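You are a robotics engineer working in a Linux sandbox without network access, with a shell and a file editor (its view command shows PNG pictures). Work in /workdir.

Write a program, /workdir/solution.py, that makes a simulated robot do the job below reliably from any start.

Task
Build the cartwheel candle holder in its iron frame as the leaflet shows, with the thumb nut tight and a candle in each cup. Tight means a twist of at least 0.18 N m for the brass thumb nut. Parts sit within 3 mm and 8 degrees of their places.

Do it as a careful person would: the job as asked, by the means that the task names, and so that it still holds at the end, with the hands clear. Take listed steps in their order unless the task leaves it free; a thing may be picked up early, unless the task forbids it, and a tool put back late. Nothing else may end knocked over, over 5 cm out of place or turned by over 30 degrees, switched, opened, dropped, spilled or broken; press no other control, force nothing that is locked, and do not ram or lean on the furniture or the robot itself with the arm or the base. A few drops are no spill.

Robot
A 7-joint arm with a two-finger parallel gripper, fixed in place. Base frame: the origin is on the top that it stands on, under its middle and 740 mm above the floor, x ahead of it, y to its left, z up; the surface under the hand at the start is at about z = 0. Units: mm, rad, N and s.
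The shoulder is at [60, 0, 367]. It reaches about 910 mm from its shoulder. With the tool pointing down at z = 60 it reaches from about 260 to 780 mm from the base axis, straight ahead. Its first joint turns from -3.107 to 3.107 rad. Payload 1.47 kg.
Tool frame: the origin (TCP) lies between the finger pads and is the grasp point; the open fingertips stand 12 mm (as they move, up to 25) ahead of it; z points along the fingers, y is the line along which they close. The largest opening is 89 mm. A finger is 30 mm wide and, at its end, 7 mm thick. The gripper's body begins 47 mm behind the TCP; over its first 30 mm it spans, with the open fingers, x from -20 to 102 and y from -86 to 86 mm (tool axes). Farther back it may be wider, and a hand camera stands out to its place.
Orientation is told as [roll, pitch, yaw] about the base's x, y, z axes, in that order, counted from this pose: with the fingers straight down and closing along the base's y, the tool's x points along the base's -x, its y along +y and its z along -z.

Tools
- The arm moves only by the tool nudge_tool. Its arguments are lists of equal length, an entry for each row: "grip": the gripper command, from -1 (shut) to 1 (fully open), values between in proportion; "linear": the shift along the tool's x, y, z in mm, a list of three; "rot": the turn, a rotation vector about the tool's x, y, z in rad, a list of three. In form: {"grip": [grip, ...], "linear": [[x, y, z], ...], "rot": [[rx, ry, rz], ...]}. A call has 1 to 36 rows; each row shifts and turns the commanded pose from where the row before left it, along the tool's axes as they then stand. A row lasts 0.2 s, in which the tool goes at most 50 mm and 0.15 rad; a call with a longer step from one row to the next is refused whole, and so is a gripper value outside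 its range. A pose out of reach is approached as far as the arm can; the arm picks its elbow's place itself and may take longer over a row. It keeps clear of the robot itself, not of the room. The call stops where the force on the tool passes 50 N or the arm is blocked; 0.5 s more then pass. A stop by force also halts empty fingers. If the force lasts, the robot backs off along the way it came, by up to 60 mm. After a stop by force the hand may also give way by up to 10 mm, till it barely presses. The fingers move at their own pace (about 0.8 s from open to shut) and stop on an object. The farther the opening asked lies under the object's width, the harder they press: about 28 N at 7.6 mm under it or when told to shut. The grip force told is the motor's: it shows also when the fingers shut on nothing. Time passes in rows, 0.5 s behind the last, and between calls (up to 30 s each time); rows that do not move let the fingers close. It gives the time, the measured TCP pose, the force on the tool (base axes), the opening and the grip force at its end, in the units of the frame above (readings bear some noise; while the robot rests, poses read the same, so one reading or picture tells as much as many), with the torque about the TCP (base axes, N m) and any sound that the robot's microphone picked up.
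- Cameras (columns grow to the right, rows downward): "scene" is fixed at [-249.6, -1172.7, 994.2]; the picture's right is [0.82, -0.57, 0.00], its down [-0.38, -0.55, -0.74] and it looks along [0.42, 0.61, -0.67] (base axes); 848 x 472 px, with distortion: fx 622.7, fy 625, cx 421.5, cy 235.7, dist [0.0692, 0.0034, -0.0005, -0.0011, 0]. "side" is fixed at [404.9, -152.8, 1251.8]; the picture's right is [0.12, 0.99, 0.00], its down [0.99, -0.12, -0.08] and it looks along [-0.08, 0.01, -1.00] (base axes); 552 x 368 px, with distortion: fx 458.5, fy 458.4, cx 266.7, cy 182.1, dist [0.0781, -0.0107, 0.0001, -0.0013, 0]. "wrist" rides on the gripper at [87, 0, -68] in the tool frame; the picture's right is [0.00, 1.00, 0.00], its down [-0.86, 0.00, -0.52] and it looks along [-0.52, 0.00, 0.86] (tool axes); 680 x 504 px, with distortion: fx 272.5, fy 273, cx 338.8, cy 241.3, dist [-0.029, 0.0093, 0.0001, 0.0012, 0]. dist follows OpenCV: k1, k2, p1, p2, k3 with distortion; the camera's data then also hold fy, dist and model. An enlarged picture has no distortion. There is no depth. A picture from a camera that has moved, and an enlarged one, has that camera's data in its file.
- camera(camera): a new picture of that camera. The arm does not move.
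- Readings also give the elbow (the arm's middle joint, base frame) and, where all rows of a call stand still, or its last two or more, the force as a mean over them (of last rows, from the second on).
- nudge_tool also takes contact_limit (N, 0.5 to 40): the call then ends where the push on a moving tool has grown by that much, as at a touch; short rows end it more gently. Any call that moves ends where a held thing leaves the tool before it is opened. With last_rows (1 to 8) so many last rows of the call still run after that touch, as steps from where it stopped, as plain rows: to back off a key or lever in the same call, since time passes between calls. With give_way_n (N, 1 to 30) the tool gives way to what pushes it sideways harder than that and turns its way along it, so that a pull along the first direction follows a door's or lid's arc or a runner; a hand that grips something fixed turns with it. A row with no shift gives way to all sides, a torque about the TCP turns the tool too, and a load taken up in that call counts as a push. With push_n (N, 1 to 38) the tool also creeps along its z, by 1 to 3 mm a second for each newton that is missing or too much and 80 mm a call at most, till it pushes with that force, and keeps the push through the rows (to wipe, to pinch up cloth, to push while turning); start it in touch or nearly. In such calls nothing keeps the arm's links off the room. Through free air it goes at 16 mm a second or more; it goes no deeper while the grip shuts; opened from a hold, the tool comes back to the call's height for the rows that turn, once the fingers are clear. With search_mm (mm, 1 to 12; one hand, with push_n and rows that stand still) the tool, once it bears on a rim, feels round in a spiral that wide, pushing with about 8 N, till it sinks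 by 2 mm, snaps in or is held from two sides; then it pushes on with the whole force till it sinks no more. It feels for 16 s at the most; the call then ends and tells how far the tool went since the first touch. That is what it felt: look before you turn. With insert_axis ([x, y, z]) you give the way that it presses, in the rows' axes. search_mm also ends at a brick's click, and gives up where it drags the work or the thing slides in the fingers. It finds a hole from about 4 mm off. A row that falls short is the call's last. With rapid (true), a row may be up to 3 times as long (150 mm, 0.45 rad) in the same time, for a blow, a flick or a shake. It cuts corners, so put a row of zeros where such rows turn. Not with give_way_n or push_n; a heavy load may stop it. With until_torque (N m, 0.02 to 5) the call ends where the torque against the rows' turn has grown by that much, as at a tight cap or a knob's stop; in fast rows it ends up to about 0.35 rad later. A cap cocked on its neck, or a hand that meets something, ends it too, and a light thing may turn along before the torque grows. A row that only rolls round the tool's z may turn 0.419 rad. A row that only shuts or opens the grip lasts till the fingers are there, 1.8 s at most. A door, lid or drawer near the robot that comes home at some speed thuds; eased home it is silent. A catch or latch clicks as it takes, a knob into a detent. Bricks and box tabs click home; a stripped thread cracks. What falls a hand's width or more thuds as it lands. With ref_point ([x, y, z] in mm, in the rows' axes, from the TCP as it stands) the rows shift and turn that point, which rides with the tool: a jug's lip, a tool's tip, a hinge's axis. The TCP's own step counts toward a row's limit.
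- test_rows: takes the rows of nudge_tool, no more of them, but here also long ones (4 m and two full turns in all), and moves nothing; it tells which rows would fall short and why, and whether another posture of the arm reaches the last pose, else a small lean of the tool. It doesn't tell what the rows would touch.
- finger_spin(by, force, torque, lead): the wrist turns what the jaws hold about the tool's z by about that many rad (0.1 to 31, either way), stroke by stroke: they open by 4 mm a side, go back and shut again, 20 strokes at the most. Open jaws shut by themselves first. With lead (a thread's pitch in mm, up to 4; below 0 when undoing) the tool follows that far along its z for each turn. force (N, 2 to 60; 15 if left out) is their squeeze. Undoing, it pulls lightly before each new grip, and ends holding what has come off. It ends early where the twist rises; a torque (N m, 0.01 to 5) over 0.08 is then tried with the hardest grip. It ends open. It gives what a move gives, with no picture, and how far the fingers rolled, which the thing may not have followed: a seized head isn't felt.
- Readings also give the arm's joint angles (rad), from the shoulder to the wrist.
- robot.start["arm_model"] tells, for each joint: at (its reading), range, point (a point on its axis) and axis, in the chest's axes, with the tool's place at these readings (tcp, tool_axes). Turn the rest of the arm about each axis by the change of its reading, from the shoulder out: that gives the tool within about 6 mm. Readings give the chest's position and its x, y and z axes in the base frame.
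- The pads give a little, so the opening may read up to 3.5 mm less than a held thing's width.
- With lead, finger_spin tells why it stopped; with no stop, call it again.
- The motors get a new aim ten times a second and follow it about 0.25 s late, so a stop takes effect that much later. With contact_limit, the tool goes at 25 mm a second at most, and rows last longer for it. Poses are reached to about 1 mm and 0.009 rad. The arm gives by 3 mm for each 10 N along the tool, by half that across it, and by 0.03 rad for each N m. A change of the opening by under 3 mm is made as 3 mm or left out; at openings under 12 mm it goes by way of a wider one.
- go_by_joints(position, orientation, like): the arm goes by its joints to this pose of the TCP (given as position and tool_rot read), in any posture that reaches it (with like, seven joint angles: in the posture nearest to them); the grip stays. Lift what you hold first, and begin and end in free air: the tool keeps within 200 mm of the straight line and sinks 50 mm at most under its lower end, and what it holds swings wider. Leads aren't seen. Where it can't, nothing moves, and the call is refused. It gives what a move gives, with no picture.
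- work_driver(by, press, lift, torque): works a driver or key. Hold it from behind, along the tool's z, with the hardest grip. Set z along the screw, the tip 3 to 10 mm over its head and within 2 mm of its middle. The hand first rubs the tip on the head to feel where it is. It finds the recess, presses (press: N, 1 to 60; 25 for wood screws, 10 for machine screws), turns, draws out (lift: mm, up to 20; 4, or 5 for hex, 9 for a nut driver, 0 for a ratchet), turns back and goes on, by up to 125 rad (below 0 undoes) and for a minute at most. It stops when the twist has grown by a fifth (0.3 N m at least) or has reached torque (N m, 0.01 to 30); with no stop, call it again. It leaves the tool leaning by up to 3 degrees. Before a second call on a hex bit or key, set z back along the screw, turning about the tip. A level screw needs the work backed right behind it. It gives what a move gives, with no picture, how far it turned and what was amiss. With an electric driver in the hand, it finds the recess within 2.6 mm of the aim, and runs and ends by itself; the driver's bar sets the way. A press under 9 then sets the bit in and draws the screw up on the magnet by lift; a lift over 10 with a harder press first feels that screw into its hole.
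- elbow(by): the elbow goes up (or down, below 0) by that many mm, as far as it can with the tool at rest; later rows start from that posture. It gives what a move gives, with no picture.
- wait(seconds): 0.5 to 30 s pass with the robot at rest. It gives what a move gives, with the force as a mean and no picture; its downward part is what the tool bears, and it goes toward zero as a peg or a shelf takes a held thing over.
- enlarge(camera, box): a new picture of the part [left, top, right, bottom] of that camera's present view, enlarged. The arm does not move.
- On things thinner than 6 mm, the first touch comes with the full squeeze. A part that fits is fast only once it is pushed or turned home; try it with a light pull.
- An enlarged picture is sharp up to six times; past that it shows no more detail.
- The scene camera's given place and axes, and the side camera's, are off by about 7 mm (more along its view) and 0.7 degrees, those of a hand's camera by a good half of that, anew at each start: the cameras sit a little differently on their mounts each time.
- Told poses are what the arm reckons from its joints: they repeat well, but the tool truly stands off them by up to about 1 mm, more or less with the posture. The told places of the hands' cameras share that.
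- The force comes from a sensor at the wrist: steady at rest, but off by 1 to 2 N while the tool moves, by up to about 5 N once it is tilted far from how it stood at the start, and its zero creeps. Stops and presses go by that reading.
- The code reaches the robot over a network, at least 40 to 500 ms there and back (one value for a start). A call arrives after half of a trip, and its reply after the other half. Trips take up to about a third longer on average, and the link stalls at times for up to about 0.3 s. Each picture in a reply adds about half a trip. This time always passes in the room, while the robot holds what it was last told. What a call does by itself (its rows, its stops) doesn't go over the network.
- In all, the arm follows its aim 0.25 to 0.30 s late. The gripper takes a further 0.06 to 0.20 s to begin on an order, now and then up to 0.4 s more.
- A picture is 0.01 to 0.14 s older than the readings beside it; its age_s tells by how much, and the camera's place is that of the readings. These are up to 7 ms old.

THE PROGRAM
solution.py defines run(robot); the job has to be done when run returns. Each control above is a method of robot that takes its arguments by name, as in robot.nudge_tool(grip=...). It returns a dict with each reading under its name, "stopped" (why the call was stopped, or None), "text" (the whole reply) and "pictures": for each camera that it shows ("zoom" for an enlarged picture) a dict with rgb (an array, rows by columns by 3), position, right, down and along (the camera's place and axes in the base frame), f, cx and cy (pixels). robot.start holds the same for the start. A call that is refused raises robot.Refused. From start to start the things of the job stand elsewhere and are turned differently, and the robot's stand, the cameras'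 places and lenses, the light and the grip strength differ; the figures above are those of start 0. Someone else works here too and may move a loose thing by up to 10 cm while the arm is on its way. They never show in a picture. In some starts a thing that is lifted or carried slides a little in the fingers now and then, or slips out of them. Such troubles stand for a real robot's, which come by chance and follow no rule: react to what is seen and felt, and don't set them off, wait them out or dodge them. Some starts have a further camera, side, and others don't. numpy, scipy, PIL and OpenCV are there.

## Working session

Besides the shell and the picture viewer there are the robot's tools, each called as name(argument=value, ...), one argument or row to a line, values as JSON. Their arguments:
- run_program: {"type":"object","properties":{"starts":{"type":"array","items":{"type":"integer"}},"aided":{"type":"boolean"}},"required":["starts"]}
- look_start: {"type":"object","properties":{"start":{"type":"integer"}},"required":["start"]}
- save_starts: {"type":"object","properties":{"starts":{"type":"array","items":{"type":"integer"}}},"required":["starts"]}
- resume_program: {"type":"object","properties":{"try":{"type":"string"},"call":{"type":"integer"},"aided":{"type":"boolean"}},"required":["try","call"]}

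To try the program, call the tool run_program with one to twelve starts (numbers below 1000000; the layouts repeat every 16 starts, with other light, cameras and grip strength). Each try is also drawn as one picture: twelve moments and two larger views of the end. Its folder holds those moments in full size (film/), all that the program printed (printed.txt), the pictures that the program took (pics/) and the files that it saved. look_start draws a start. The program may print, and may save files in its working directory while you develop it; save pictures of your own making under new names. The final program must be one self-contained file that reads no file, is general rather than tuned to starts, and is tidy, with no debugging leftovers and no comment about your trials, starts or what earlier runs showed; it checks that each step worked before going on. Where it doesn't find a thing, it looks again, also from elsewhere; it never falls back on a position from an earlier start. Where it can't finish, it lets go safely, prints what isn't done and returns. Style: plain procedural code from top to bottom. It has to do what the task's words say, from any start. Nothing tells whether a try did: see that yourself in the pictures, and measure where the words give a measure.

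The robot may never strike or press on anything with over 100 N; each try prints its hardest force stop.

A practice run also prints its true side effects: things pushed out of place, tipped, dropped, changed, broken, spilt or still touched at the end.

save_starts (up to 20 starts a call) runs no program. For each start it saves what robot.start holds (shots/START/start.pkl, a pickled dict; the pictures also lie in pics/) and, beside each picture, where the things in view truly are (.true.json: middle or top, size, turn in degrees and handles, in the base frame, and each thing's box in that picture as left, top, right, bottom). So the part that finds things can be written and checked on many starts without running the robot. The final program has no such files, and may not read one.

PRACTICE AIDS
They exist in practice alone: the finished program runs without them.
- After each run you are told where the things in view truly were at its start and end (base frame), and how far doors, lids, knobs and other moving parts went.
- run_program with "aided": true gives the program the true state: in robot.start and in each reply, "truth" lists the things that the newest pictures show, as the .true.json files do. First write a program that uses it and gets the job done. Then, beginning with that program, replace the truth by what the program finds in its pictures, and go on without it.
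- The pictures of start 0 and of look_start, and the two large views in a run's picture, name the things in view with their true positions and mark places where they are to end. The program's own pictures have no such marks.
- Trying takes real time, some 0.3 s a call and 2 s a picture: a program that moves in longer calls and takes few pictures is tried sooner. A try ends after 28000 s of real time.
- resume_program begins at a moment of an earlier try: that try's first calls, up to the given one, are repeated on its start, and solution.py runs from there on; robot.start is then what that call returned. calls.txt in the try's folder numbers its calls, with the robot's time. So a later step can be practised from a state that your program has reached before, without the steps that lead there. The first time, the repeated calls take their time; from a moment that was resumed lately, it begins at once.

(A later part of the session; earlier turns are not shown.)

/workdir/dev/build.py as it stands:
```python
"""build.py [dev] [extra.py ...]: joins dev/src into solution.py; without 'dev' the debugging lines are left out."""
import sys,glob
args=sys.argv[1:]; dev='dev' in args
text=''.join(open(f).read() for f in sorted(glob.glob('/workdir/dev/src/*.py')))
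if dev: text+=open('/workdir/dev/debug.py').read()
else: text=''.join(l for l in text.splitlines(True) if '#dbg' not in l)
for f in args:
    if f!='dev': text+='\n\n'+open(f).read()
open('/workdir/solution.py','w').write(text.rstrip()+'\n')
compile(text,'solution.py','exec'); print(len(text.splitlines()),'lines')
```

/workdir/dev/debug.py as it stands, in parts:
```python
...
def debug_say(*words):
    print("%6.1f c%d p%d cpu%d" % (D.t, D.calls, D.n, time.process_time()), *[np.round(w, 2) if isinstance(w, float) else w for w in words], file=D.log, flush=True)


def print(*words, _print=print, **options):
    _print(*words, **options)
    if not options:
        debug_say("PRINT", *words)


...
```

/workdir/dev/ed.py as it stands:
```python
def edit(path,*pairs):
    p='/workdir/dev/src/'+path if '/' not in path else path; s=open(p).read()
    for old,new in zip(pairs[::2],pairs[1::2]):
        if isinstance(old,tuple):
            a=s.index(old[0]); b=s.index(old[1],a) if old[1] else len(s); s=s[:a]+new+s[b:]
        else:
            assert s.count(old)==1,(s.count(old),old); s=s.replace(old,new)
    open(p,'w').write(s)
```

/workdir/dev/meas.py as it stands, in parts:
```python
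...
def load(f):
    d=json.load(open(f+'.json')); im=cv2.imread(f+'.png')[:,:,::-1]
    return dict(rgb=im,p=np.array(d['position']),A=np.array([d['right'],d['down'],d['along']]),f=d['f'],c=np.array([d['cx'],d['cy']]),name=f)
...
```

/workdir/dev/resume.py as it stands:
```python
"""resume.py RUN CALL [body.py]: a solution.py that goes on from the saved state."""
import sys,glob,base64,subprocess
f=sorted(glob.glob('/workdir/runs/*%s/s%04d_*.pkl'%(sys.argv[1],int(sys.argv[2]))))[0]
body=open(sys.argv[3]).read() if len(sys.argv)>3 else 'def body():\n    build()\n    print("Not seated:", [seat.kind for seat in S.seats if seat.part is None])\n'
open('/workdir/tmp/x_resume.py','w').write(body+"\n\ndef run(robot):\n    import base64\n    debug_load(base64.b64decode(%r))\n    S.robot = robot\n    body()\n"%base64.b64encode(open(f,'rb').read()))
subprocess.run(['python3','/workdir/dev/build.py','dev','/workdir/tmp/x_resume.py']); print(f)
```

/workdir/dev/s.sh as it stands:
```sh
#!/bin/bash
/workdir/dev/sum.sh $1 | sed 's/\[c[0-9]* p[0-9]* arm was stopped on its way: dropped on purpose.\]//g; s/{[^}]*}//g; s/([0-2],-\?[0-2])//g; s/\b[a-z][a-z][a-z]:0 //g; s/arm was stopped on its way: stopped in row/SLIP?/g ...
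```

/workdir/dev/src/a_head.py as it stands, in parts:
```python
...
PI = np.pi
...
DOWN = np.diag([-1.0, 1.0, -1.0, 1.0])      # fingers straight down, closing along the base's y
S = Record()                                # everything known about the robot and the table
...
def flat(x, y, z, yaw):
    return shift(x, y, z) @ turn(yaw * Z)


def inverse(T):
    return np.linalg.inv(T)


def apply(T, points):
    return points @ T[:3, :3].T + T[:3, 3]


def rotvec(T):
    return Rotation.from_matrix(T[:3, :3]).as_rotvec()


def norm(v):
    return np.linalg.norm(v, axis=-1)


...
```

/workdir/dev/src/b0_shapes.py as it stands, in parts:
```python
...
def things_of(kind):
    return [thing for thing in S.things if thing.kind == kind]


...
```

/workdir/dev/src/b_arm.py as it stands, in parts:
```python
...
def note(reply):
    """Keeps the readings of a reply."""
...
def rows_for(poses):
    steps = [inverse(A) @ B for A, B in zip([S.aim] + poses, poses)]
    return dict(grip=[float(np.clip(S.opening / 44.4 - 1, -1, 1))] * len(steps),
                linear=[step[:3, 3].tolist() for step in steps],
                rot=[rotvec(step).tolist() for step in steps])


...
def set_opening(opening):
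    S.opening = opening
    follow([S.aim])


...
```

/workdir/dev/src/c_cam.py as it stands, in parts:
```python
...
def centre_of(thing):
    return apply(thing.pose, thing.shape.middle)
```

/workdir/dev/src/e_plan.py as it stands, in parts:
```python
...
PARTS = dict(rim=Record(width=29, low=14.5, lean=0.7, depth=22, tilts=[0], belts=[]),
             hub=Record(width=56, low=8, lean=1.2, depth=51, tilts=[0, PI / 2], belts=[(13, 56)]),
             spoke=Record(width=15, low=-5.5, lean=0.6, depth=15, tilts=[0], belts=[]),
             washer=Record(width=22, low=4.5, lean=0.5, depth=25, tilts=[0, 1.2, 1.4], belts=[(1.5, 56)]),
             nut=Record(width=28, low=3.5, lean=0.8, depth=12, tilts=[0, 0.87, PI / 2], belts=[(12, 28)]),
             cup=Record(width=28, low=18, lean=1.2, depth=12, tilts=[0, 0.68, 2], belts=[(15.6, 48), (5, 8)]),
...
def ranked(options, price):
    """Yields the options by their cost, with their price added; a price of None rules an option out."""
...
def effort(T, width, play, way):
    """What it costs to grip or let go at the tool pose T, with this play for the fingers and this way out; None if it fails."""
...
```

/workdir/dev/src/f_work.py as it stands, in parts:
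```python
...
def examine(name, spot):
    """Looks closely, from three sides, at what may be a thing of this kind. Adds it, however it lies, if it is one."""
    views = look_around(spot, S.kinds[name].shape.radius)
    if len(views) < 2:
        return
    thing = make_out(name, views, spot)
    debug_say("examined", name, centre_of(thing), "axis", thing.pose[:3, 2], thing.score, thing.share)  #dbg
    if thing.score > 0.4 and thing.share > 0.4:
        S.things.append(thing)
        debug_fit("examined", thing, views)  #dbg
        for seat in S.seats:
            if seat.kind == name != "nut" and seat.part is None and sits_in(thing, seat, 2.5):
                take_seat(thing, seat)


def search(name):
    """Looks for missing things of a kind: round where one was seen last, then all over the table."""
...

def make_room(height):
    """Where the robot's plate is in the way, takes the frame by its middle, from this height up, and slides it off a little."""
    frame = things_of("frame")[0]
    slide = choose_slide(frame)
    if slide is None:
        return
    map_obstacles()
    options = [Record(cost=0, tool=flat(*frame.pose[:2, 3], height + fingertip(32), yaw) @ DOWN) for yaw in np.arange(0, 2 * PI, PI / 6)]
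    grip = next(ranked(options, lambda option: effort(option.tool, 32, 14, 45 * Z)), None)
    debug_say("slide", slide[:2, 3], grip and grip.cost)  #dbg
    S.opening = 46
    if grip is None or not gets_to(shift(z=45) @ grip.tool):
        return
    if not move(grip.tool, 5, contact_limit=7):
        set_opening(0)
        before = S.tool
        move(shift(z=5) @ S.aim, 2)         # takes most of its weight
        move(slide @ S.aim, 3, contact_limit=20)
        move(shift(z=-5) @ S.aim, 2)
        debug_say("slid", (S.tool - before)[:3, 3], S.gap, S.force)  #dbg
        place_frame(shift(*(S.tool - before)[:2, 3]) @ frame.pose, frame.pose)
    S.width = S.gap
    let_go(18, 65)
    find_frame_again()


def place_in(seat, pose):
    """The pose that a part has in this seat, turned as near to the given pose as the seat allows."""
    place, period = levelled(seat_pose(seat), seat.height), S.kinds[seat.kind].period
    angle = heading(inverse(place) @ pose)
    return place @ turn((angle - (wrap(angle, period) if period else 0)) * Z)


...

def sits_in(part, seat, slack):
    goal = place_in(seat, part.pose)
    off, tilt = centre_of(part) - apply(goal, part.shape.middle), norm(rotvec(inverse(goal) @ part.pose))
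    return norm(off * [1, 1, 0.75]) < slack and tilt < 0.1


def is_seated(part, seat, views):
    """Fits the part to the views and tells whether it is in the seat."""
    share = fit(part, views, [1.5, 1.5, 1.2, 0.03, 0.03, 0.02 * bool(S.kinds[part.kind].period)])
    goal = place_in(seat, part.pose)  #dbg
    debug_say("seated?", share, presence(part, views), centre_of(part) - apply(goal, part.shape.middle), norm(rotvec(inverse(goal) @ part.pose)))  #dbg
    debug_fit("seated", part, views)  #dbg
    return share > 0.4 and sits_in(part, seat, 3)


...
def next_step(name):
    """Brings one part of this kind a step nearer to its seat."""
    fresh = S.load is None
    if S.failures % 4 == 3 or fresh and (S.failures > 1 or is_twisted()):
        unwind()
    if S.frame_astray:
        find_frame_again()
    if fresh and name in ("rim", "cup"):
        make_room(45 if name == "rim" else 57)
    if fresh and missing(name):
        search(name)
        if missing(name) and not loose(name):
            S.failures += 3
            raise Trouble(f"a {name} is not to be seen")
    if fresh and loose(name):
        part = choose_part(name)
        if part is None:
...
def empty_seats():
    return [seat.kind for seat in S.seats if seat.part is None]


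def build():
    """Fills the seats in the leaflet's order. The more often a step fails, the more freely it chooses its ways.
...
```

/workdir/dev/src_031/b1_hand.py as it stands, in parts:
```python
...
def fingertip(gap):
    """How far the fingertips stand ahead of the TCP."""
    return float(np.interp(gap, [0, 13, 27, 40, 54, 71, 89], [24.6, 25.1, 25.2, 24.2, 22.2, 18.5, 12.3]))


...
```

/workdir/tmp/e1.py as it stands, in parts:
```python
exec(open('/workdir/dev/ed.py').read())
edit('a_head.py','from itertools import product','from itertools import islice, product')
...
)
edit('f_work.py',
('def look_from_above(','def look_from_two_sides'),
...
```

```bash
cd /workdir && python3 - <<'EOF'
exec(open('/workdir/dev/ed.py').read())
edit('f_work.py',
'''def make_room(height):
    """Where the robot's plate is in the way, takes the frame by its middle, from this height up, and slides it off a little."""''',
'''def make_room():
    """Where the robot's plate is in the way, takes the frame by its bare stud and slides it off a little."""''',
'''    options = [Record(cost=0, tool=flat(*frame.pose[:2, 3], height + fingertip(32), yaw) @ DOWN) for yaw in np.arange(0, 2 * PI, PI / 6)]
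    grip = next(ranked(options, lambda option: effort(option.tool, 32, 14, 45 * Z)), None)''',
'''    options = [Record(cost=0, tool=flat(*frame.pose[:2, 3], 45 + fingertip(8), yaw) @ DOWN)
               for yaw in np.arange(0, 2 * PI, PI / 6)]
    grip = next(ranked(options, lambda option: effort(option.tool, 8, 22, 45 * Z)), None)''',
'''    S.opening = 46
''','''    S.opening = 30
''',
'''    if fresh and name in ("rim", "cup"):
        make_room(45 if name == "rim" else 57)''','''    if fresh and name in ("rim", "washer"):
        make_room()''')
EOF
cp -r dev/src dev/src_043
for s in 33 34 35 63; do dev/s.sh 043_start$s 600; ls runs/043_start$s/s*candle.pkl | head -1; done
grep -h -B4 "held thing left" runs/0{36,38,39,41}*/log.txt | grep -v PRINT | cut -c1-150 | grep "gap\|stopped: st\|grip" | head -30
cat > tmp/drops2.py <<'EOF'
def body():
    global follow
    _follow = follow
    rng = np.random.default_rng([SALT, int(abs(things_of("frame")[0].pose[0, 3]))])
    kind = empty_seats()[0]

    def follow(poses, **options):
        import sys
        if S.load is not None and len(poses) > 8 and sys._getframe(1).f_code.co_name == "travel" and sys._getframe(2).f_code.co_name == "put_in" and not S.failures:
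            k = int(min(len(poses) - 2, rng.integers(4, 11)))
            some = poses[:k + 1]
            rows = rows_for(some)
            rows["grip"][-4:] = [(S.width + 5) / 44.4 - 1] * 4
            note(S.robot.nudge_tool(**rows))
            S.aim = S.tool
            set_opening(S.opening)
            debug_say("DROP", S.load.kind, "row", k, "of", len(poses), "at", (some[-2] @ S.held)[:3, 3], "gap", S.gap)
            return "dropped on purpose"
        return _follow(poses, **options)
    S.seats = [seat for seat in S.seats if seat.part or list(PARTS).index(seat.kind) <= list(PARTS).index(kind)]
    build()
    print("Not seated:", empty_seats())
SALT = 1
EOF
python3 dev/resume.py 043_start33 $(ls runs/043_start33/s*candle.pkl | head -1 | sed 's/.*\/s0*\([0-9]*\)_.*/\1/') tmp/drops2.py
```

```text
== 043_start33
rim:1 rim:1 rim:1 hub:1 spo:2 spo:2 spo:2 spo:6F spo:4 spo:3 was:1 tw10=0.34 nut:1  cup:1 cup:1 cup:1 can:1 can:1 can:1 
runs/043_start33/s0420_candle.pkl
== 043_start34
rim:2 rim:1 rim:1 hub:3 spo:2 spo:5F spo:1 spo:1 spo:2 spo:5 was:1 tw10=0.3 nut:1  cup:3 cup:5F [c422 p100 cup is no longer where it was.] cup:5F can:1 can:1 can:1 
runs/043_start34/s0462_candle.pkl
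== 043_start35
rim:2 rim:1 rim:2 hub:2 spo:1 spo:5F(3,1) spo:5F spo:1 spo:5F spo:5F was:1 tw10=0.24 nut:1  cup:3 cup:1 cup:5F can:1 can:1 can:1 
runs/043_start35/s0451_candle.pkl
== 043_start63
rim:1 rim:1 rim:1 hub:2 spo:1 spo:1 spo:1 spo:5F spo:4 spo:3 was:2 tw10=0.25 nut:1  cup:5F cup:1 cup:1 can:1 can:1 can:1(3,0) 
runs/043_start63/s0435_candle.pkl
 168.1 c61 p20 cpu46 grip rim [ 83.52 340.84  13.  ] cost 0.67 play 18 [ 0.   -0.    2.37]
 175.0 c66 p21 cpu46 gap 27.9 off [-0.13 -0.18 -0.25] share 0.82
 179.4 c68 p21 cpu47    stopped: stopped in row 5: the held thing left the tool; the commanded pose is now the measured one
 316.3 c121 p34 cpu67 grip hub [ -5.1  666.87  13.  ] cost 0.95 play 18 [-0.   -0.   -0.04]
 324.1 c126 p35 cpu67 gap 55.2 off [ 0.11 -0.31 -0.26] share 0.78
 328.4 c128 p35 cpu68    stopped: stopped in row 5: the held thing left the tool; the commanded pose is now the measured one
 413.5 c163 p46 cpu82 grip spoke [ 171.66 -491.83    7.5 ] cost 0.57 play 18 [ 0.   -0.    1.44]
 421.4 c168 p47 cpu82 gap 14.8 off [ 0.09 -0.52 -0.81] share 0.86
 425.8 c170 p47 cpu83    stopped: stopped in row 8: the held thing left the tool; the commanded pose is now the measured one
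 298.1 c115 p35 cpu69 grip hub [216.64 334.06  13.  ] cost 1.0 play 18 [-0.   -0.   -0.45]
 305.4 c120 p36 cpu70 gap 55.4 off [0.81 0.1  0.14] share 0.76
 308.9 c122 p36 cpu70    stopped: stopped in row 6: the held thing left the tool; the commanded pose is now the measured one
2060 lines
/workdir/runs/043_start33/s0420_candle.pkl
```

resume_program(
  try="043_start33",
  call=420,
)

```text
start 33: the program ran to its end; ended at 1360 s after 158 calls; force stops 0; side effects: none; picture: runs/044_start33/film.png
truly, at the start (base frame, mm): iron wheel frame middle [274.0, -201.0, 32.0], turned -1.0 degrees; curved rim piece middle [299.0, 5.0, 13.0], turned 92.0 degrees; brass candle cup middle [20.0, -236.0, 18.0], turned -173.0 degrees; beeswax candle middle [380.0, -435.0, 56.0], turned -90.0 degrees; curved rim piece middle [250.0, 81.0, 13.0], turned 90.0 degrees; brass candle cup middle [452.0, -458.0, 18.0], turned 150.0 degrees; beeswax candle middle [380.0, -515.0, 56.0], turned -90.0 degrees; curved rim piece middle [243.0, 194.0, 13.0], turned 104.0 degrees; brass candle cup middle [227.0, -661.0, 18.0], turned 50.0 degrees; beeswax candle middle [380.0, -595.0, 56.0], turned -90.0 degrees; slotted wheel hub middle [465.0, 229.0, 13.0], turned -34.0 degrees; wheel spoke middle [-12.0, -332.0, 8.0], turned 167.0 degrees; wheel spoke middle [375.0, -378.0, 8.0], turned 7.0 degrees; wheel spoke middle [366.0, -732.0, 8.0], turned 101.0 degrees; wheel spoke middle [141.0, -442.0, 8.0], turned 3.0 degrees; wheel spoke middle [246.0, -440.0, 8.0], turned 102.0 degrees
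truly, at the end (base frame, mm): iron wheel frame middle [273.0, -202.0, 32.0], turned -1.0 degrees; curved rim piece middle [222.0, -288.0, 26.0], turned -120.0 degrees; brass candle cup middle [211.0, -92.0, 45.0], turned -100.0 degrees; beeswax candle middle [401.0, -204.0, 94.0], turned -45.0 degrees; curved rim piece middle [224.0, -115.0, 26.0], turned 119.0 degrees; brass candle cup middle [400.0, -204.0, 45.0], turned 149.0 degrees; beeswax candle middle [211.0, -92.0, 94.0], turned -140.0 degrees; curved rim piece middle [373.0, -203.0, 26.0], turned -1.0 degrees; brass candle cup middle [209.0, -312.0, 45.0], turned 64.0 degrees; beeswax candle middle [208.0, -312.0, 94.0], turned -82.0 degrees; slotted wheel hub middle [273.0, -202.0, 26.0], turned -62.0 degrees; wheel spoke middle [213.0, -166.0, 32.0], turned 150.0 degrees; wheel spoke middle [335.0, -168.0, 32.0], turned -151.0 degrees; wheel spoke middle [333.0, -239.0, 32.0], turned 150.0 degrees; wheel spoke middle [274.0, -132.0, 32.0], turned -90.0 degrees; wheel spoke middle [212.0, -237.0, 32.0], turned -150.0 degrees
Trying again, because the arm was stopped on its way: dropped on purpose.
Trying again, because the arm was stopped on its way: dropped on purpose.
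Trying again, because the arm was stopped on its way: dropped on purpose.
Not seated: []
```

```bash
cd /workdir; grep "DROP\|examined c\|aside\|grip \|PRINT\|text" runs/044_start33/log.txt | grep -v "fit ex" | cut -c1-170
```

```text
   0.0 c421 p103 cpu4 grip candle [ 382.76 -592.66   58.3 ] cost 0.36 play 18 [ 0.   -0.    0.02]
 946.3 c423 p104 cpu6 grip candle [ 379.82 -594.47   58.3 ] cost 0.36 play 18 [ 0.   -0.    0.03]
 960.1 c430 p105 cpu7    text: ['heard: thud']
 961.2 c431 p105 cpu7 DROP candle row 10 of 32 at [ 342.74 -538.66  112.6 ] gap 12.5
 961.2 c431 p105 cpu7 PRINT Trying again, because the arm was stopped on its way: dropped on purpose.
 982.8 c442 p110 cpu15 examined candle [ 367.63 -572.12   75.77] axis [ 0. -0.  1.] 0.85 0.76
 982.8 c442 p110 cpu18 grip candle [ 367.63 -572.12   75.77] cost 0.37 play 18 [-0.    0.    0.01]
 999.6 c444 p111 cpu19 grip candle [ 367.81 -571.72   75.77] cost 0.37 play 18 [-0.  0.  0.]
1028.9 c461 p116 cpu28 grip candle [ 380.   -513.93   58.3 ] cost 0.4 play 18 [-0.   -0.   -0.03]
1039.0 c463 p117 cpu29 grip candle [ 379.81 -514.65   58.3 ] cost 0.4 play 18 [-0.   -0.   -0.03]
1051.8 c470 p118 cpu30    text: ['heard: thud']
1053.0 c471 p118 cpu30 DROP candle row 9 of 36 at [ 351.22 -469.3   113.1 ] gap 12.5
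1053.0 c471 p118 cpu30 PRINT Trying again, because the arm was stopped on its way: dropped on purpose.
1074.6 c482 p123 cpu37 examined candle [ 475.62 -547.09   10.19] axis [0.87 0.5  0.  ] 0.9 0.85
1074.6 c482 p123 cpu41 grip candle [ 475.62 -547.09   10.19] cost 13.62 play 18 [-0.19 -0.16  1.43]
1095.1 c485 p124 cpu43 grip candle [ 475.94 -546.51   10.19] cost 13.62 play 18 [-0.19 -0.16  1.42]
1105.2 c491 p125 cpu46 aside candle [ 200.1 -430.1    0. ] axis [0. 0. 1.] slant 1.4
1160.6 c511 p130 cpu54 examined candle [ 200.35 -431.24   53.3 ] axis [0. 0. 1.] 0.81 0.68
1160.6 c511 p130 cpu57 grip candle [ 379.93 -435.27   58.3 ] cost 0.5 play 18 [-0.   -0.   -0.37]
1176.8 c513 p131 cpu59 grip candle [ 379.95 -434.4    58.3 ] cost 0.65 play 18 [-0.   -0.   -0.37]
1205.1 c530 p136 cpu80 grip candle [ 198.35 -430.64   53.3 ] cost 2.15 play 18 [-0.02 -0.2  -0.11]
1228.8 c532 p137 cpu85 grip candle [ 200.54 -430.97   53.3 ] cost 2.16 play 18 [-0.02 -0.2  -0.11]
1245.7 c539 p138 cpu87    text: ['heard: thud']
1247.0 c540 p138 cpu87 DROP candle row 8 of 50 at [ 207.73 -417.27  110.67] gap 12.5
1247.0 c540 p138 cpu87 PRINT Trying again, because the arm was stopped on its way: dropped on purpose.
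1268.6 c551 p143 cpu94 examined candle [ 198.15 -433.26   54.34] axis [ 0. -0.  1.] 0.83 0.72
1268.6 c551 p143 cpu110 grip candle [ 198.15 -433.26   54.34] cost 2.15 play 18 [-0.02 -0.19 -0.08]
1295.2 c553 p144 cpu118 grip candle [ 198.68 -433.62   54.34] cost 2.15 play 18 [-0.02 -0.19 -0.08]
1359.5 c579 p152 cpu124 PRINT Not seated: []
```

View /workdir/runs/044_start33/film.png

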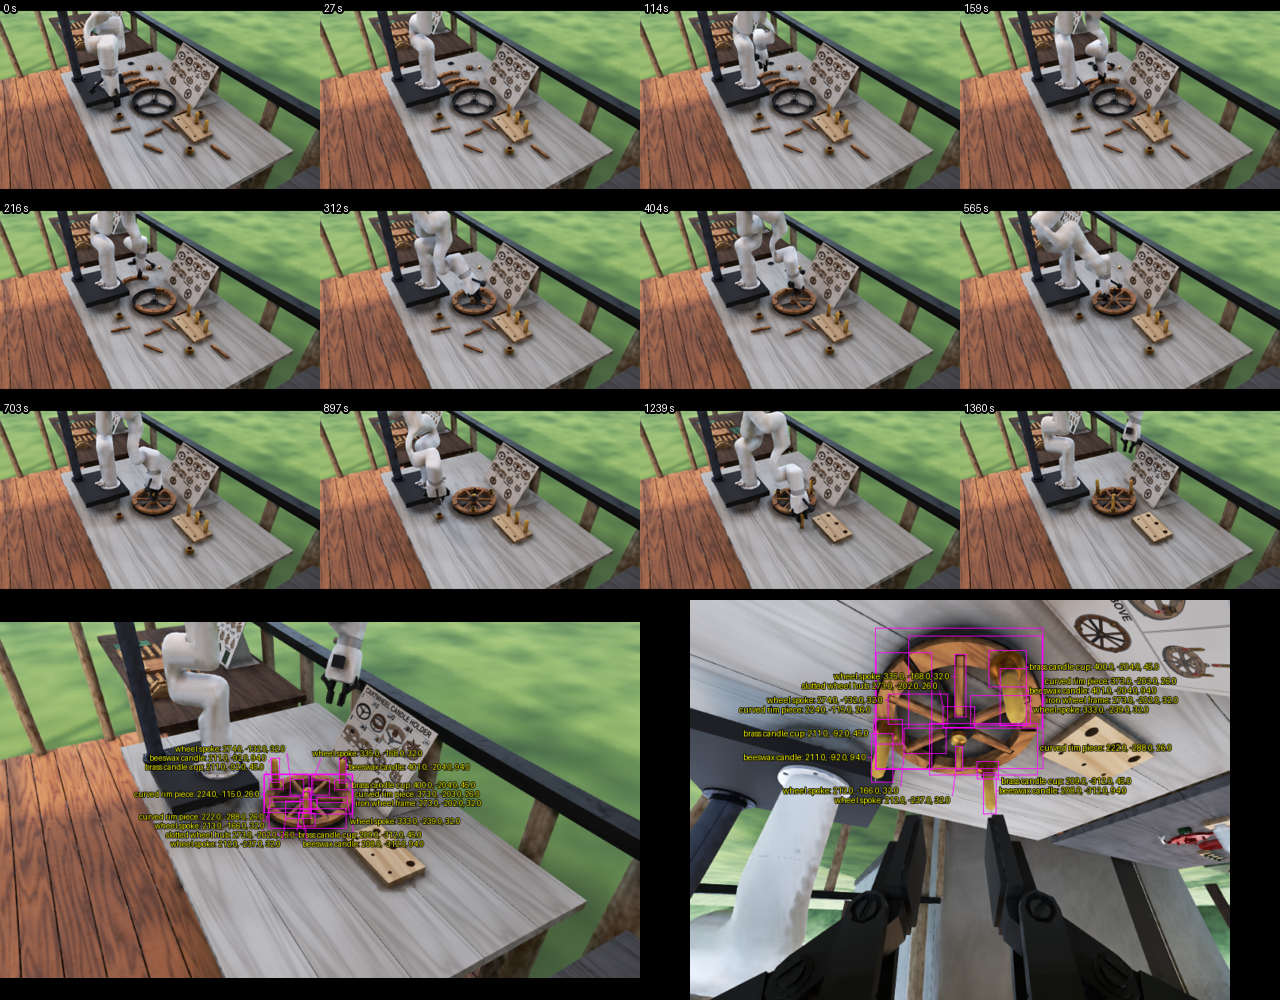

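```bash
cd /workdir && sed -i 's/rng.integers(4, 11)/rng.integers(8, 24)/; s/^SALT = .*/SALT = 2/' tmp/drops2.py && python3 dev/resume.py 043_start33 420 tmp/drops2.py
```

```text
2060 lines
/workdir/runs/043_start33/s0420_candle.pkl
```

resume_program(
  try="043_start33",
  call=420,
)

```text
start 33: the program ran to its end; ended at 1329 s after 157 calls; force stops 0; side effects: none; picture: runs/045_start33/film.png
truly, at the start (base frame, mm): iron wheel frame middle [274.0, -201.0, 32.0], turned -1.0 degrees; curved rim piece middle [299.0, 5.0, 13.0], turned 92.0 degrees; brass candle cup middle [20.0, -236.0, 18.0], turned -173.0 degrees; beeswax candle middle [380.0, -435.0, 56.0], turned -90.0 degrees; curved rim piece middle [250.0, 81.0, 13.0], turned 90.0 degrees; brass candle cup middle [452.0, -458.0, 18.0], turned 150.0 degrees; beeswax candle middle [380.0, -515.0, 56.0], turned -90.0 degrees; curved rim piece middle [243.0, 194.0, 13.0], turned 104.0 degrees; brass candle cup middle [227.0, -661.0, 18.0], turned 50.0 degrees; beeswax candle middle [380.0, -595.0, 56.0], turned -90.0 degrees; slotted wheel hub middle [465.0, 229.0, 13.0], turned -34.0 degrees; wheel spoke middle [-12.0, -332.0, 8.0], turned 167.0 degrees; wheel spoke middle [375.0, -378.0, 8.0], turned 7.0 degrees; wheel spoke middle [366.0, -732.0, 8.0], turned 101.0 degrees; wheel spoke middle [141.0, -442.0, 8.0], turned 3.0 degrees; wheel spoke middle [246.0, -440.0, 8.0], turned 102.0 degrees
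truly, at the end (base frame, mm): iron wheel frame middle [273.0, -202.0, 32.0], turned -1.0 degrees; curved rim piece middle [222.0, -288.0, 26.0], turned -120.0 degrees; brass candle cup middle [212.0, -92.0, 45.0], turned -100.0 degrees; beeswax candle middle [400.0, -204.0, 94.0], turned -56.0 degrees; curved rim piece middle [225.0, -116.0, 26.0], turned 119.0 degrees; brass candle cup middle [400.0, -204.0, 45.0], turned 150.0 degrees; beeswax candle middle [209.0, -312.0, 94.0], turned -91.0 degrees; curved rim piece middle [373.0, -203.0, 26.0], turned -1.0 degrees; brass candle cup middle [209.0, -312.0, 45.0], turned 64.0 degrees; beeswax candle middle [213.0, -93.0, 94.0], turned -68.0 degrees; slotted wheel hub middle [273.0, -202.0, 26.0], turned -62.0 degrees; wheel spoke middle [213.0, -166.0, 32.0], turned 150.0 degrees; wheel spoke middle [335.0, -168.0, 32.0], turned -151.0 degrees; wheel spoke middle [333.0, -239.0, 32.0], turned 150.0 degrees; wheel spoke middle [274.0, -132.0, 32.0], turned -90.0 degrees; wheel spoke middle [212.0, -237.0, 32.0], turned -150.0 degrees
Trying again, because the arm was stopped on its way: dropped on purpose.
Trying again, because the arm was stopped on its way: dropped on purpose.
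Trying again, because the arm was stopped on its way: dropped on purpose.
Not seated: []
```

```bash
cd /workdir; grep "DROP\|examined c\|aside\|PRINT" runs/045_start33/log.txt | grep -v "fit ex" | cut -c1-170
```

```text
 962.1 c431 p105 cpu5 DROP candle row 20 of 32 at [ 257.04 -398.5   113.  ] gap 12.5
 962.1 c431 p105 cpu5 PRINT Trying again, because the arm was stopped on its way: dropped on purpose.
 983.7 c442 p110 cpu12 examined candle [ 216.42 -434.28   11.  ] axis [-1.  0.  0.] 0.87 0.85
1050.2 c471 p118 cpu29 DROP candle row 8 of 28 at [ 388.69 -403.27  113.  ] gap 12.5
1050.2 c471 p118 cpu29 PRINT Trying again, because the arm was stopped on its way: dropped on purpose.
1074.4 c482 p123 cpu38 examined candle [ 379.   -435.16   58.74] axis [-0.  0.  1.] 0.77 0.75
1151.8 c511 p131 cpu58 DROP candle row 14 of 37 at [ 294.5  -386.49  160.4 ] gap 12.5
1151.8 c511 p131 cpu58 PRINT Trying again, because the arm was stopped on its way: dropped on purpose.
1177.0 c522 p136 cpu68 examined candle [ 199.86 -396.71   10.12] axis [-1.    0.04  0.  ] 0.91 0.86
1257.0 c553 p148 cpu93 examined candle [211.75 -92.8   97.46] axis [-0.  0.  1.] 0.68 0.82
1328.6 c578 p157 cpu139 PRINT Not seated: []
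```

```bash
cd /workdir && awk '$1>1170' runs/045_start33/log.txt | grep -v " try \|changed by as" | cut -c1-170 | head -70
```

```text
1177.0 c522 p136 cpu68 examined candle [ 199.86 -396.71   10.12] axis [-1.    0.04  0.  ] 0.91 0.86
1177.0 c522 p136 cpu68    fit examined candle [ 199.86 -396.71   10.12] yaw -1.62 score 0.91 p 136
1177.0 c522 p136 cpu75 grip candle [ 199.86 -396.71   10.12] cost 4.85 play 18 [ 0.72 -0.29  1.28]
1197.1 c524 p137 cpu75    fit far0 candle [ 199.86 -396.71   10.12] yaw -1.62 score 0.91 p 137
1197.1 c524 p137 cpu75    fit far candle [ 200.17 -396.63   10.12] yaw -1.62 score 0.88 p 137
1197.1 c524 p137 cpu78 grip candle [ 200.17 -396.63   10.12] cost 4.86 play 18 [ 0.72 -0.29  1.27]
1201.7 c526 p138 cpu78    fit near candle [ 199.9  -396.85   10.12] yaw -1.62 score 0.9 p 138
1206.5 c529 p138 cpu78 gap 21.1 off [-0.2   0.23 -0.3 ] share 0.83
1216.4 c533 p140 cpu79 held 0.83 [1.52 0.52 0.04] [  2.33 -39.44  -4.35] gap 21.1
1216.4 c533 p140 cpu79 frame 0.9 [-0.03 -0.56 -0.23] [ 1.18 -0.08 -4.43]
1216.4 c533 p140 cpu80 support [-0.64  0.09 -0.42] [ 1.14  3.93 -0.  ]
1216.4 c533 p140 cpu80    fit hover candle [211.25 -91.12 122.42] yaw 2.61 score 0.9 p 140
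1218.5 c534 p140 cpu80 astray 6.19 left [ 0.25  0.15 -0.87] [-0.93  6.19 -1.38]
1222.3 c535 p140 cpu80 down (0, 0) [ 0.45 -0.15  0.93] [ 0.8  0.1 -0.3]
1223.6 c536 p140 cpu80 pressed candle seat [-0.58 -0.83  0.79] tool [0.92 0.43] facing -0.87 f -0.2
1223.6 c537 p141 cpu80 held 0.83 [-1.59  0.02  0.18] [-0.97 29.98  0.34] gap 21.1
1223.6 c537 p141 cpu80 rest [ 1.71 -0.62  1.52] [-13.23 -29.55  -0.24]
1227.4 c541 p142 cpu80 frame 0.97 [ 0.71 -0.49  0.05] [0.88 0.35 0.02]
1227.4 c541 p142 cpu80 seated? 0.89 0.17 [0.58 0.03 0.87] 0.01
1227.4 c541 p142 cpu80    fit seated candle [211.6  -92.35  97.17] yaw 2.61 score 0.9 p 142
1238.8 c547 p145 cpu83 frame 0.77 [-0.77  1.64 -0.41] [-3.88  0.12  2.75]
1238.8 c547 p145 cpu83 seated? 0.81 0.9 [ 0.36 -0.86  0.77] 0.0
1238.8 c547 p145 cpu83    fit seated candle [ 208.85 -312.12   97.07] yaw -0.01 score 0.82 p 145
1238.8 c547 p145 cpu83 seated? 0.8 0.78 [ 2.29 -1.78  1.6 ] 0.0
1238.8 c547 p145 cpu83    fit seated candle [212.22 -92.48  97.9 ] yaw 2.61 score 0.9 p 145
1251.0 c550 p146 cpu83    travel 20 to [ 143.1  -202.56  278.81] off [ 0.1  -0.74 -0.31] 0.0 q [-1.53 -0.38 -0.    2.58  0.31  1.49 -2.69] is [-0.7  -0.54 -0.77  2.59  0.
1257.0 c553 p148 cpu93 examined candle [211.75 -92.8   97.46] axis [-0.  0.  1.] 0.68 0.82
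1257.0 c553 p148 cpu93    fit examined candle [211.75 -92.8   97.46] yaw -0.16 score 0.68 p 148
1257.0 c553 p148 cpu94 seated? 0.93 0.83 [ 0.6  -0.68  0.94] 0.0
1257.0 c553 p148 cpu94    fit seated candle [ 400.47 -204.1    97.24] yaw 1.03 score 0.83 p 145
1257.0 c553 p148 cpu94 seated? 0.81 0.89 [ 1.08 -1.62  0.4 ] 0.01
1257.0 c553 p148 cpu94    fit seated cup [211.82 -92.49  45.4 ] yaw 1.3 score 0.78 p 145
1257.0 c553 p148 cpu128 grip candle [211.75 -92.8   97.46] cost 2.8 play 18 [ 0.04  0.3  -0.14]
1288.6 c554 p148 cpu128    travel 1 to [215.21 -95.59 229.79] off [ 0.09  0.39 -0.59] 0.0 q [-1.25 -0.82  0.67  2.85  0.44  1.34 -0.32] is [-0.62 -0.66  0.04  2.88  0.05 
1288.6 c555 p149 cpu128    fit far0 candle [211.75 -92.8   97.46] yaw -0.16 score 0.68 p 149
1288.6 c555 p149 cpu128    fit far candle [212.06 -92.03  97.46] yaw -0.16 score 0.82 p 149
1288.6 c555 p149 cpu133 grip candle [212.06 -92.03  97.46] cost 2.8 play 18 [ 0.04  0.3  -0.14]
1295.4 c557 p150 cpu133    fit near candle [211.96 -92.46  97.46] yaw -0.16 score 0.43 p 150
1300.8 c560 p150 cpu133 gap 21.4 off [ 0.08  0.25 -0.39] share 0.89
1304.3 c564 p152 cpu134 held 0.89 [ 0.37 -0.32 -0.35] [ -3.05 -14.53   2.34] gap 21.4
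1304.3 c564 p152 cpu135 frame 0.85 [ 0.41 -1.39 -0.21] [ 2.11  0.18 -5.24]
1304.3 c564 p152 cpu135 support [-0.69  0.65 -0.58] [-1.06  0.03  0.  ]
1304.3 c564 p152 cpu135    fit hover candle [211.52 -91.81 124.26] yaw -0.01 score 0.43 p 152
1306.5 c565 p152 cpu135 astray 1.87 left [-0.02  0.53  0.13] [ 2.5  -4.79 -0.55]
1310.2 c566 p152 cpu135 down (0, 0) [0.28 0.23 1.33] [-0.1  0.2  0.2]
1311.5 c567 p152 cpu135 pressed candle seat [-0.31 -1.    1.23] tool [0.77 0.71] facing -0.86 f -0.3
1311.5 c568 p153 cpu135 held 0.81 [-0.28  0.02  0.04] [0.37 3.69 0.09] gap 21.4
1311.5 c568 p153 cpu135 rest [1.   0.23 1.27] [ 1.91 -6.41 -0.76]
1315.0 c572 p154 cpu135 frame 0.81 [ 0.18 -0.25 -0.02] [ 1.73 -0.07 -2.37]
1315.0 c572 p154 cpu135 seated? 0.92 0.58 [-0.04  0.53  0.7 ] 0.01
1315.0 c572 p154 cpu135    fit seated candle [212.03 -91.91  97.  ] yaw -0.02 score 0.43 p 154
1324.2 c575 p155 cpu136    travel 20 to [358.37 -59.97 322.53] off [ 1.13  0.47 -0.93] 0.0 q [ 0.16 -0.28 -0.    2.38 -0.47  1.47  2.41] is [-0.58 -0.36  0.68  2.39 -0.3 
1328.6 c578 p157 cpu138 frame 0.8 [-0.64  1.53 -0.85] [-5.37 -2.09  6.88]
1328.6 c578 p157 cpu138 seated? 0.86 0.74 [ 0.4  -0.84  0.74] 0.0
1328.6 c578 p157 cpu138    fit seated candle [ 208.65 -312.1    97.04] yaw -0.01 score 0.82 p 157
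1328.6 c578 p157 cpu139 seated? 0.78 0.88 [ 1.92 -1.48  0.86] 0.0
1328.6 c578 p157 cpu139    fit seated candle [212.5  -92.51  97.16] yaw -0.01 score 0.43 p 157
1328.6 c578 p157 cpu139 seated? 0.83 0.7 [ 0.66 -0.88  0.59] 0.0
1328.6 c578 p157 cpu139    fit seated candle [ 400.37 -204.44   96.89] yaw 1.03 score 0.83 p 157
1328.6 c578 p157 cpu139 PRINT Not seated: []
```

```bash
cd /workdir && python3 - <<'EOF'
exec(open('/workdir/dev/ed.py').read())
edit('f_work.py',
'''def sits_in(part, seat, slack):
    goal = place_in(seat, part.pose)
    off, tilt = centre_of(part) - apply(goal, part.shape.middle), norm(rotvec(inverse(goal) @ part.pose))
    return norm(off * [1, 1, 0.75]) < slack and tilt < 0.1
''','''def sits_in(part, seat):
    """A part that is down in its seat has next to no play sideways, so its height and its tilt tell most."""
    goal = place_in(seat, part.pose)
    off, tilt = centre_of(part) - apply(goal, part.shape.middle), norm(rotvec(inverse(goal) @ part.pose))
    return norm(off[:2]) < 4.5 and abs(off[2]) < 3.5 and tilt < 0.1
''',
'sits_in(part, seat, 3)','sits_in(part, seat)',
'sits_in(thing, seat, 2.5)','sits_in(thing, seat)')
EOF
grep -h "seated?" runs/04[1-3]*/log.txt runs/039*/log.txt | python3 -c "
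import sys,re,numpy as np
R=[]
for l in sys.stdin:
    m=re.search(r'seated\? (\S+) (\S+) \[(.*?)\] (\S+)',l); R.append([float(m.group(1)),float(m.group(2)),*map(float,m.group(3).split()),float(m.group(4))])
R=np.array(R); np.set_printoptions(precision=2,suppress=True)
print(len(R)); 
for n,c in (('share',R[:,0]),('lat',np.hypot(R[:,2],R[:,3])),('z',R[:,4]),('tilt',R[:,5])): print(n,np.percentile(c,[0,1,5,50,95,99,100]))
"
python3 dev/build.py; awk 'length>120{print FILENAME": "FNR": "length}' dev/src/*.py | wc -l; for f in dev/src/*.py; do grep -v "#dbg" $f | awk -v f=$(basename $f) 'length>120{print f": "$0}'; done
```

```text
327
share [0.55 0.61 0.7  0.84 0.94 0.96 0.97]
lat [0.04 0.1  0.2  0.62 1.72 2.3  3.31]
z [-1.98 -1.4  -0.84  0.56  1.79  2.28  2.81]
tilt [0.   0.   0.   0.01 0.04 0.05 0.07]
1890 lines
41
b0_shapes.py:     return solid("brass", lathe([(3, 0), (4, 1), (4, 12), (18, 12), (23.9, 15.3), (24.1, 16), (12.9, 13.5), (12.9, 34.3),
b0_shapes.py:     """It faces -x, with its origin under the middle of its lower edge. The whole has a foot and struts behind the page."""
b0_shapes.py:     faces += moved(shift(60), lathe([(63, 100), (55, 330)], 16)) + moved(shift(-100, 168), lathe([(32, 100), (32, 900)], 12))
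b0_shapes.py:     return Record(kind=kind, shape=S.kinds[kind].shape, pose=pose, seat=None, score=0.0, share=0.0, evidence=0.0, tumbled=False)
b1_hand.py:             (-16, 16, min(pad, 10), pad + 18, -60, tip - 42), (-9, 9, 10, (pad + 18 + link) / 2 + 4, -80, (tip - 42 + link_z) / 2),
b1_hand.py:     return np.array(both + [(-26, 31, -52, 52, -100, -47), (-39, 39, -56, 56, -185, -100), (-45, 45, -45, 45, -300, -185),
b1_hand.py:                             (-58, -26, -19, 19, -122, -79), (72, 111, -24, 24, -104, -63), (31, 90, -12, 12, -130, -88)])
c_cam.py:     camera[:3, :3] = Rotation.from_matrix(np.array([picture[axis] for axis in ("right", "down", "along")]).T).as_matrix()
c_cam.py:         founds = [edge_profiles(one, view, rest, about @ twist(state[:6]), reach) for one, _, rest in group for view in views]
d_find.py:     return mask | covered(view, [other for other in things_of("stand") + things_of("candle") if other is not thing] + pages) > 0
d_find.py:     """The leaflet is where dark drawings and blank paper lie at the right places and heights, and where its edges fit."""
d_find.py:     rows = {48: ([-100, 100], [-175, -25, 25, 175]), 125: ([-150, -50, 50, 150], [-230, 230]), 170: ([], [-150, -50, 50, 150]),
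d_find.py:             tries.append(Record(kind="leaflet", shape=leaflet_shape(), pose=flat(*cells[cell], 0, yaw), seat=None, evidence=0))
d_find.py:             inside = silhouette(kind.shape, apply(poses[-1], kind.shape.tails)[:, :2] / cell + size, (2 * size + 1,) * 2)
d_find.py:     cells, heights = grid(spot, half, half / 16).reshape(-1, 2), np.arange(max(5, spot[2] - half), spot[2] + half, half / 16)
d_find.py:             filled += sample(cv2.filter2D(colour, -1, inside.astype(np.float32), borderType=cv2.BORDER_CONSTANT), pixels)
e_plan.py:     free = min((np.abs(points - middle[:, None]) - half[:, None]).max(0).min(initial=30) for middle, half in zip(middles, halves))
e_plan.py:     """Whether the arm, starting in the posture q, can follow the poses with this much room. It avoids its mast itself."""
e_plan.py:     if len(direct) < 9 and is_free(direct, S.joints, gap, load, min(8, room(S.aim, gap, load) - 1, room(goal, gap, load) - 1)):
e_plan.py:     stopped = follow([P for A, B in zip([S.aim] + way, way) for P in between(A, B, 20 if S.load else 40, 0.14)] + [goal])
e_plan.py: # it sits in its seat, the tilts at which it may be put down, and the belts (height, width) by which it can be turned over.
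e_plan.py:     """What it costs to grip or let go at the tool pose T, with this play for the fingers and this way out; None if it fails."""
e_plan.py:     elbow = 0.7 * abs(q[2]) + 1.5 * ramp(low[3], 1.0, 0.68) + 0.3 * ramp(q[3], 2.9, 3.1) + 8 * ramp(stretch(above), 215, 185)
e_plan.py:         found += [(2 * abs(lean), shift(z=sizes.low + 10 * np.cos(lean) + 15.5 * abs(np.sin(lean))) @ turn(lean * Y), sizes.width)
e_plan.py:     """The ways to grip the part: the tool's pose and its way out, the width, the open fingers' play and how it is then held.
e_plan.py:     A far spoke may be taken askew: the fingers turn it as they close. A lean that takes the camera low spoils its view."""
e_plan.py:                         for tight, play in ((0, 18), (1, 9)) for oblique, way in [(0, Z), (2, -T[:3, 2])][:1 + (slant > 0.25)]]
e_plan.py:         key = (inverse(option.held)[slice(0, 3) if S.kinds[part.kind].period else 2].round(1) + 0.0).tobytes(), option.width
e_plan.py:     """A short slide of the frame over bare table that gets the cups' seats away from the robot's plate; None if none is needed."""
e_plan.py:     points = np.vstack([apply(thing.pose, thing.shape.cloud) for thing in S.things if thing is not frame and thing.seat is None])
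e_plan.py:     """A loose part of this kind that the hand can get at, or else another loose part that is in the way of one; or None."""
f_work.py:         options.append(Record(tool=T, side=unit(eye - point), apart=0.7, cost=2 * hidden + cramped + 0.3 * abs(slant - 0.3)))
f_work.py:         views += look_from_above(apply(flat(*S.shoulder[:2], 0, azimuth), 490 * X), 590, [azimuth + PI / 2, azimuth + 1])
f_work.py:     """The frame, seen from several sides, tells how the camera sits on the hand. Returns the share of its edges seen."""
f_work.py:     """Lets go of the nut, rolls by about this angle to the start of a stroke and grips. Returns the twist read while idle."""
f_work.py:         if part is None or part.kind == "nut" or is_locked(seat) or max(visible_share(part, view) for view in views) < 0.35:
f_work.py:         print("Not done:", ", ".join(f"{left.count(name)} x {name}" for name in PARTS if name in left), "still to be fitted.")
```

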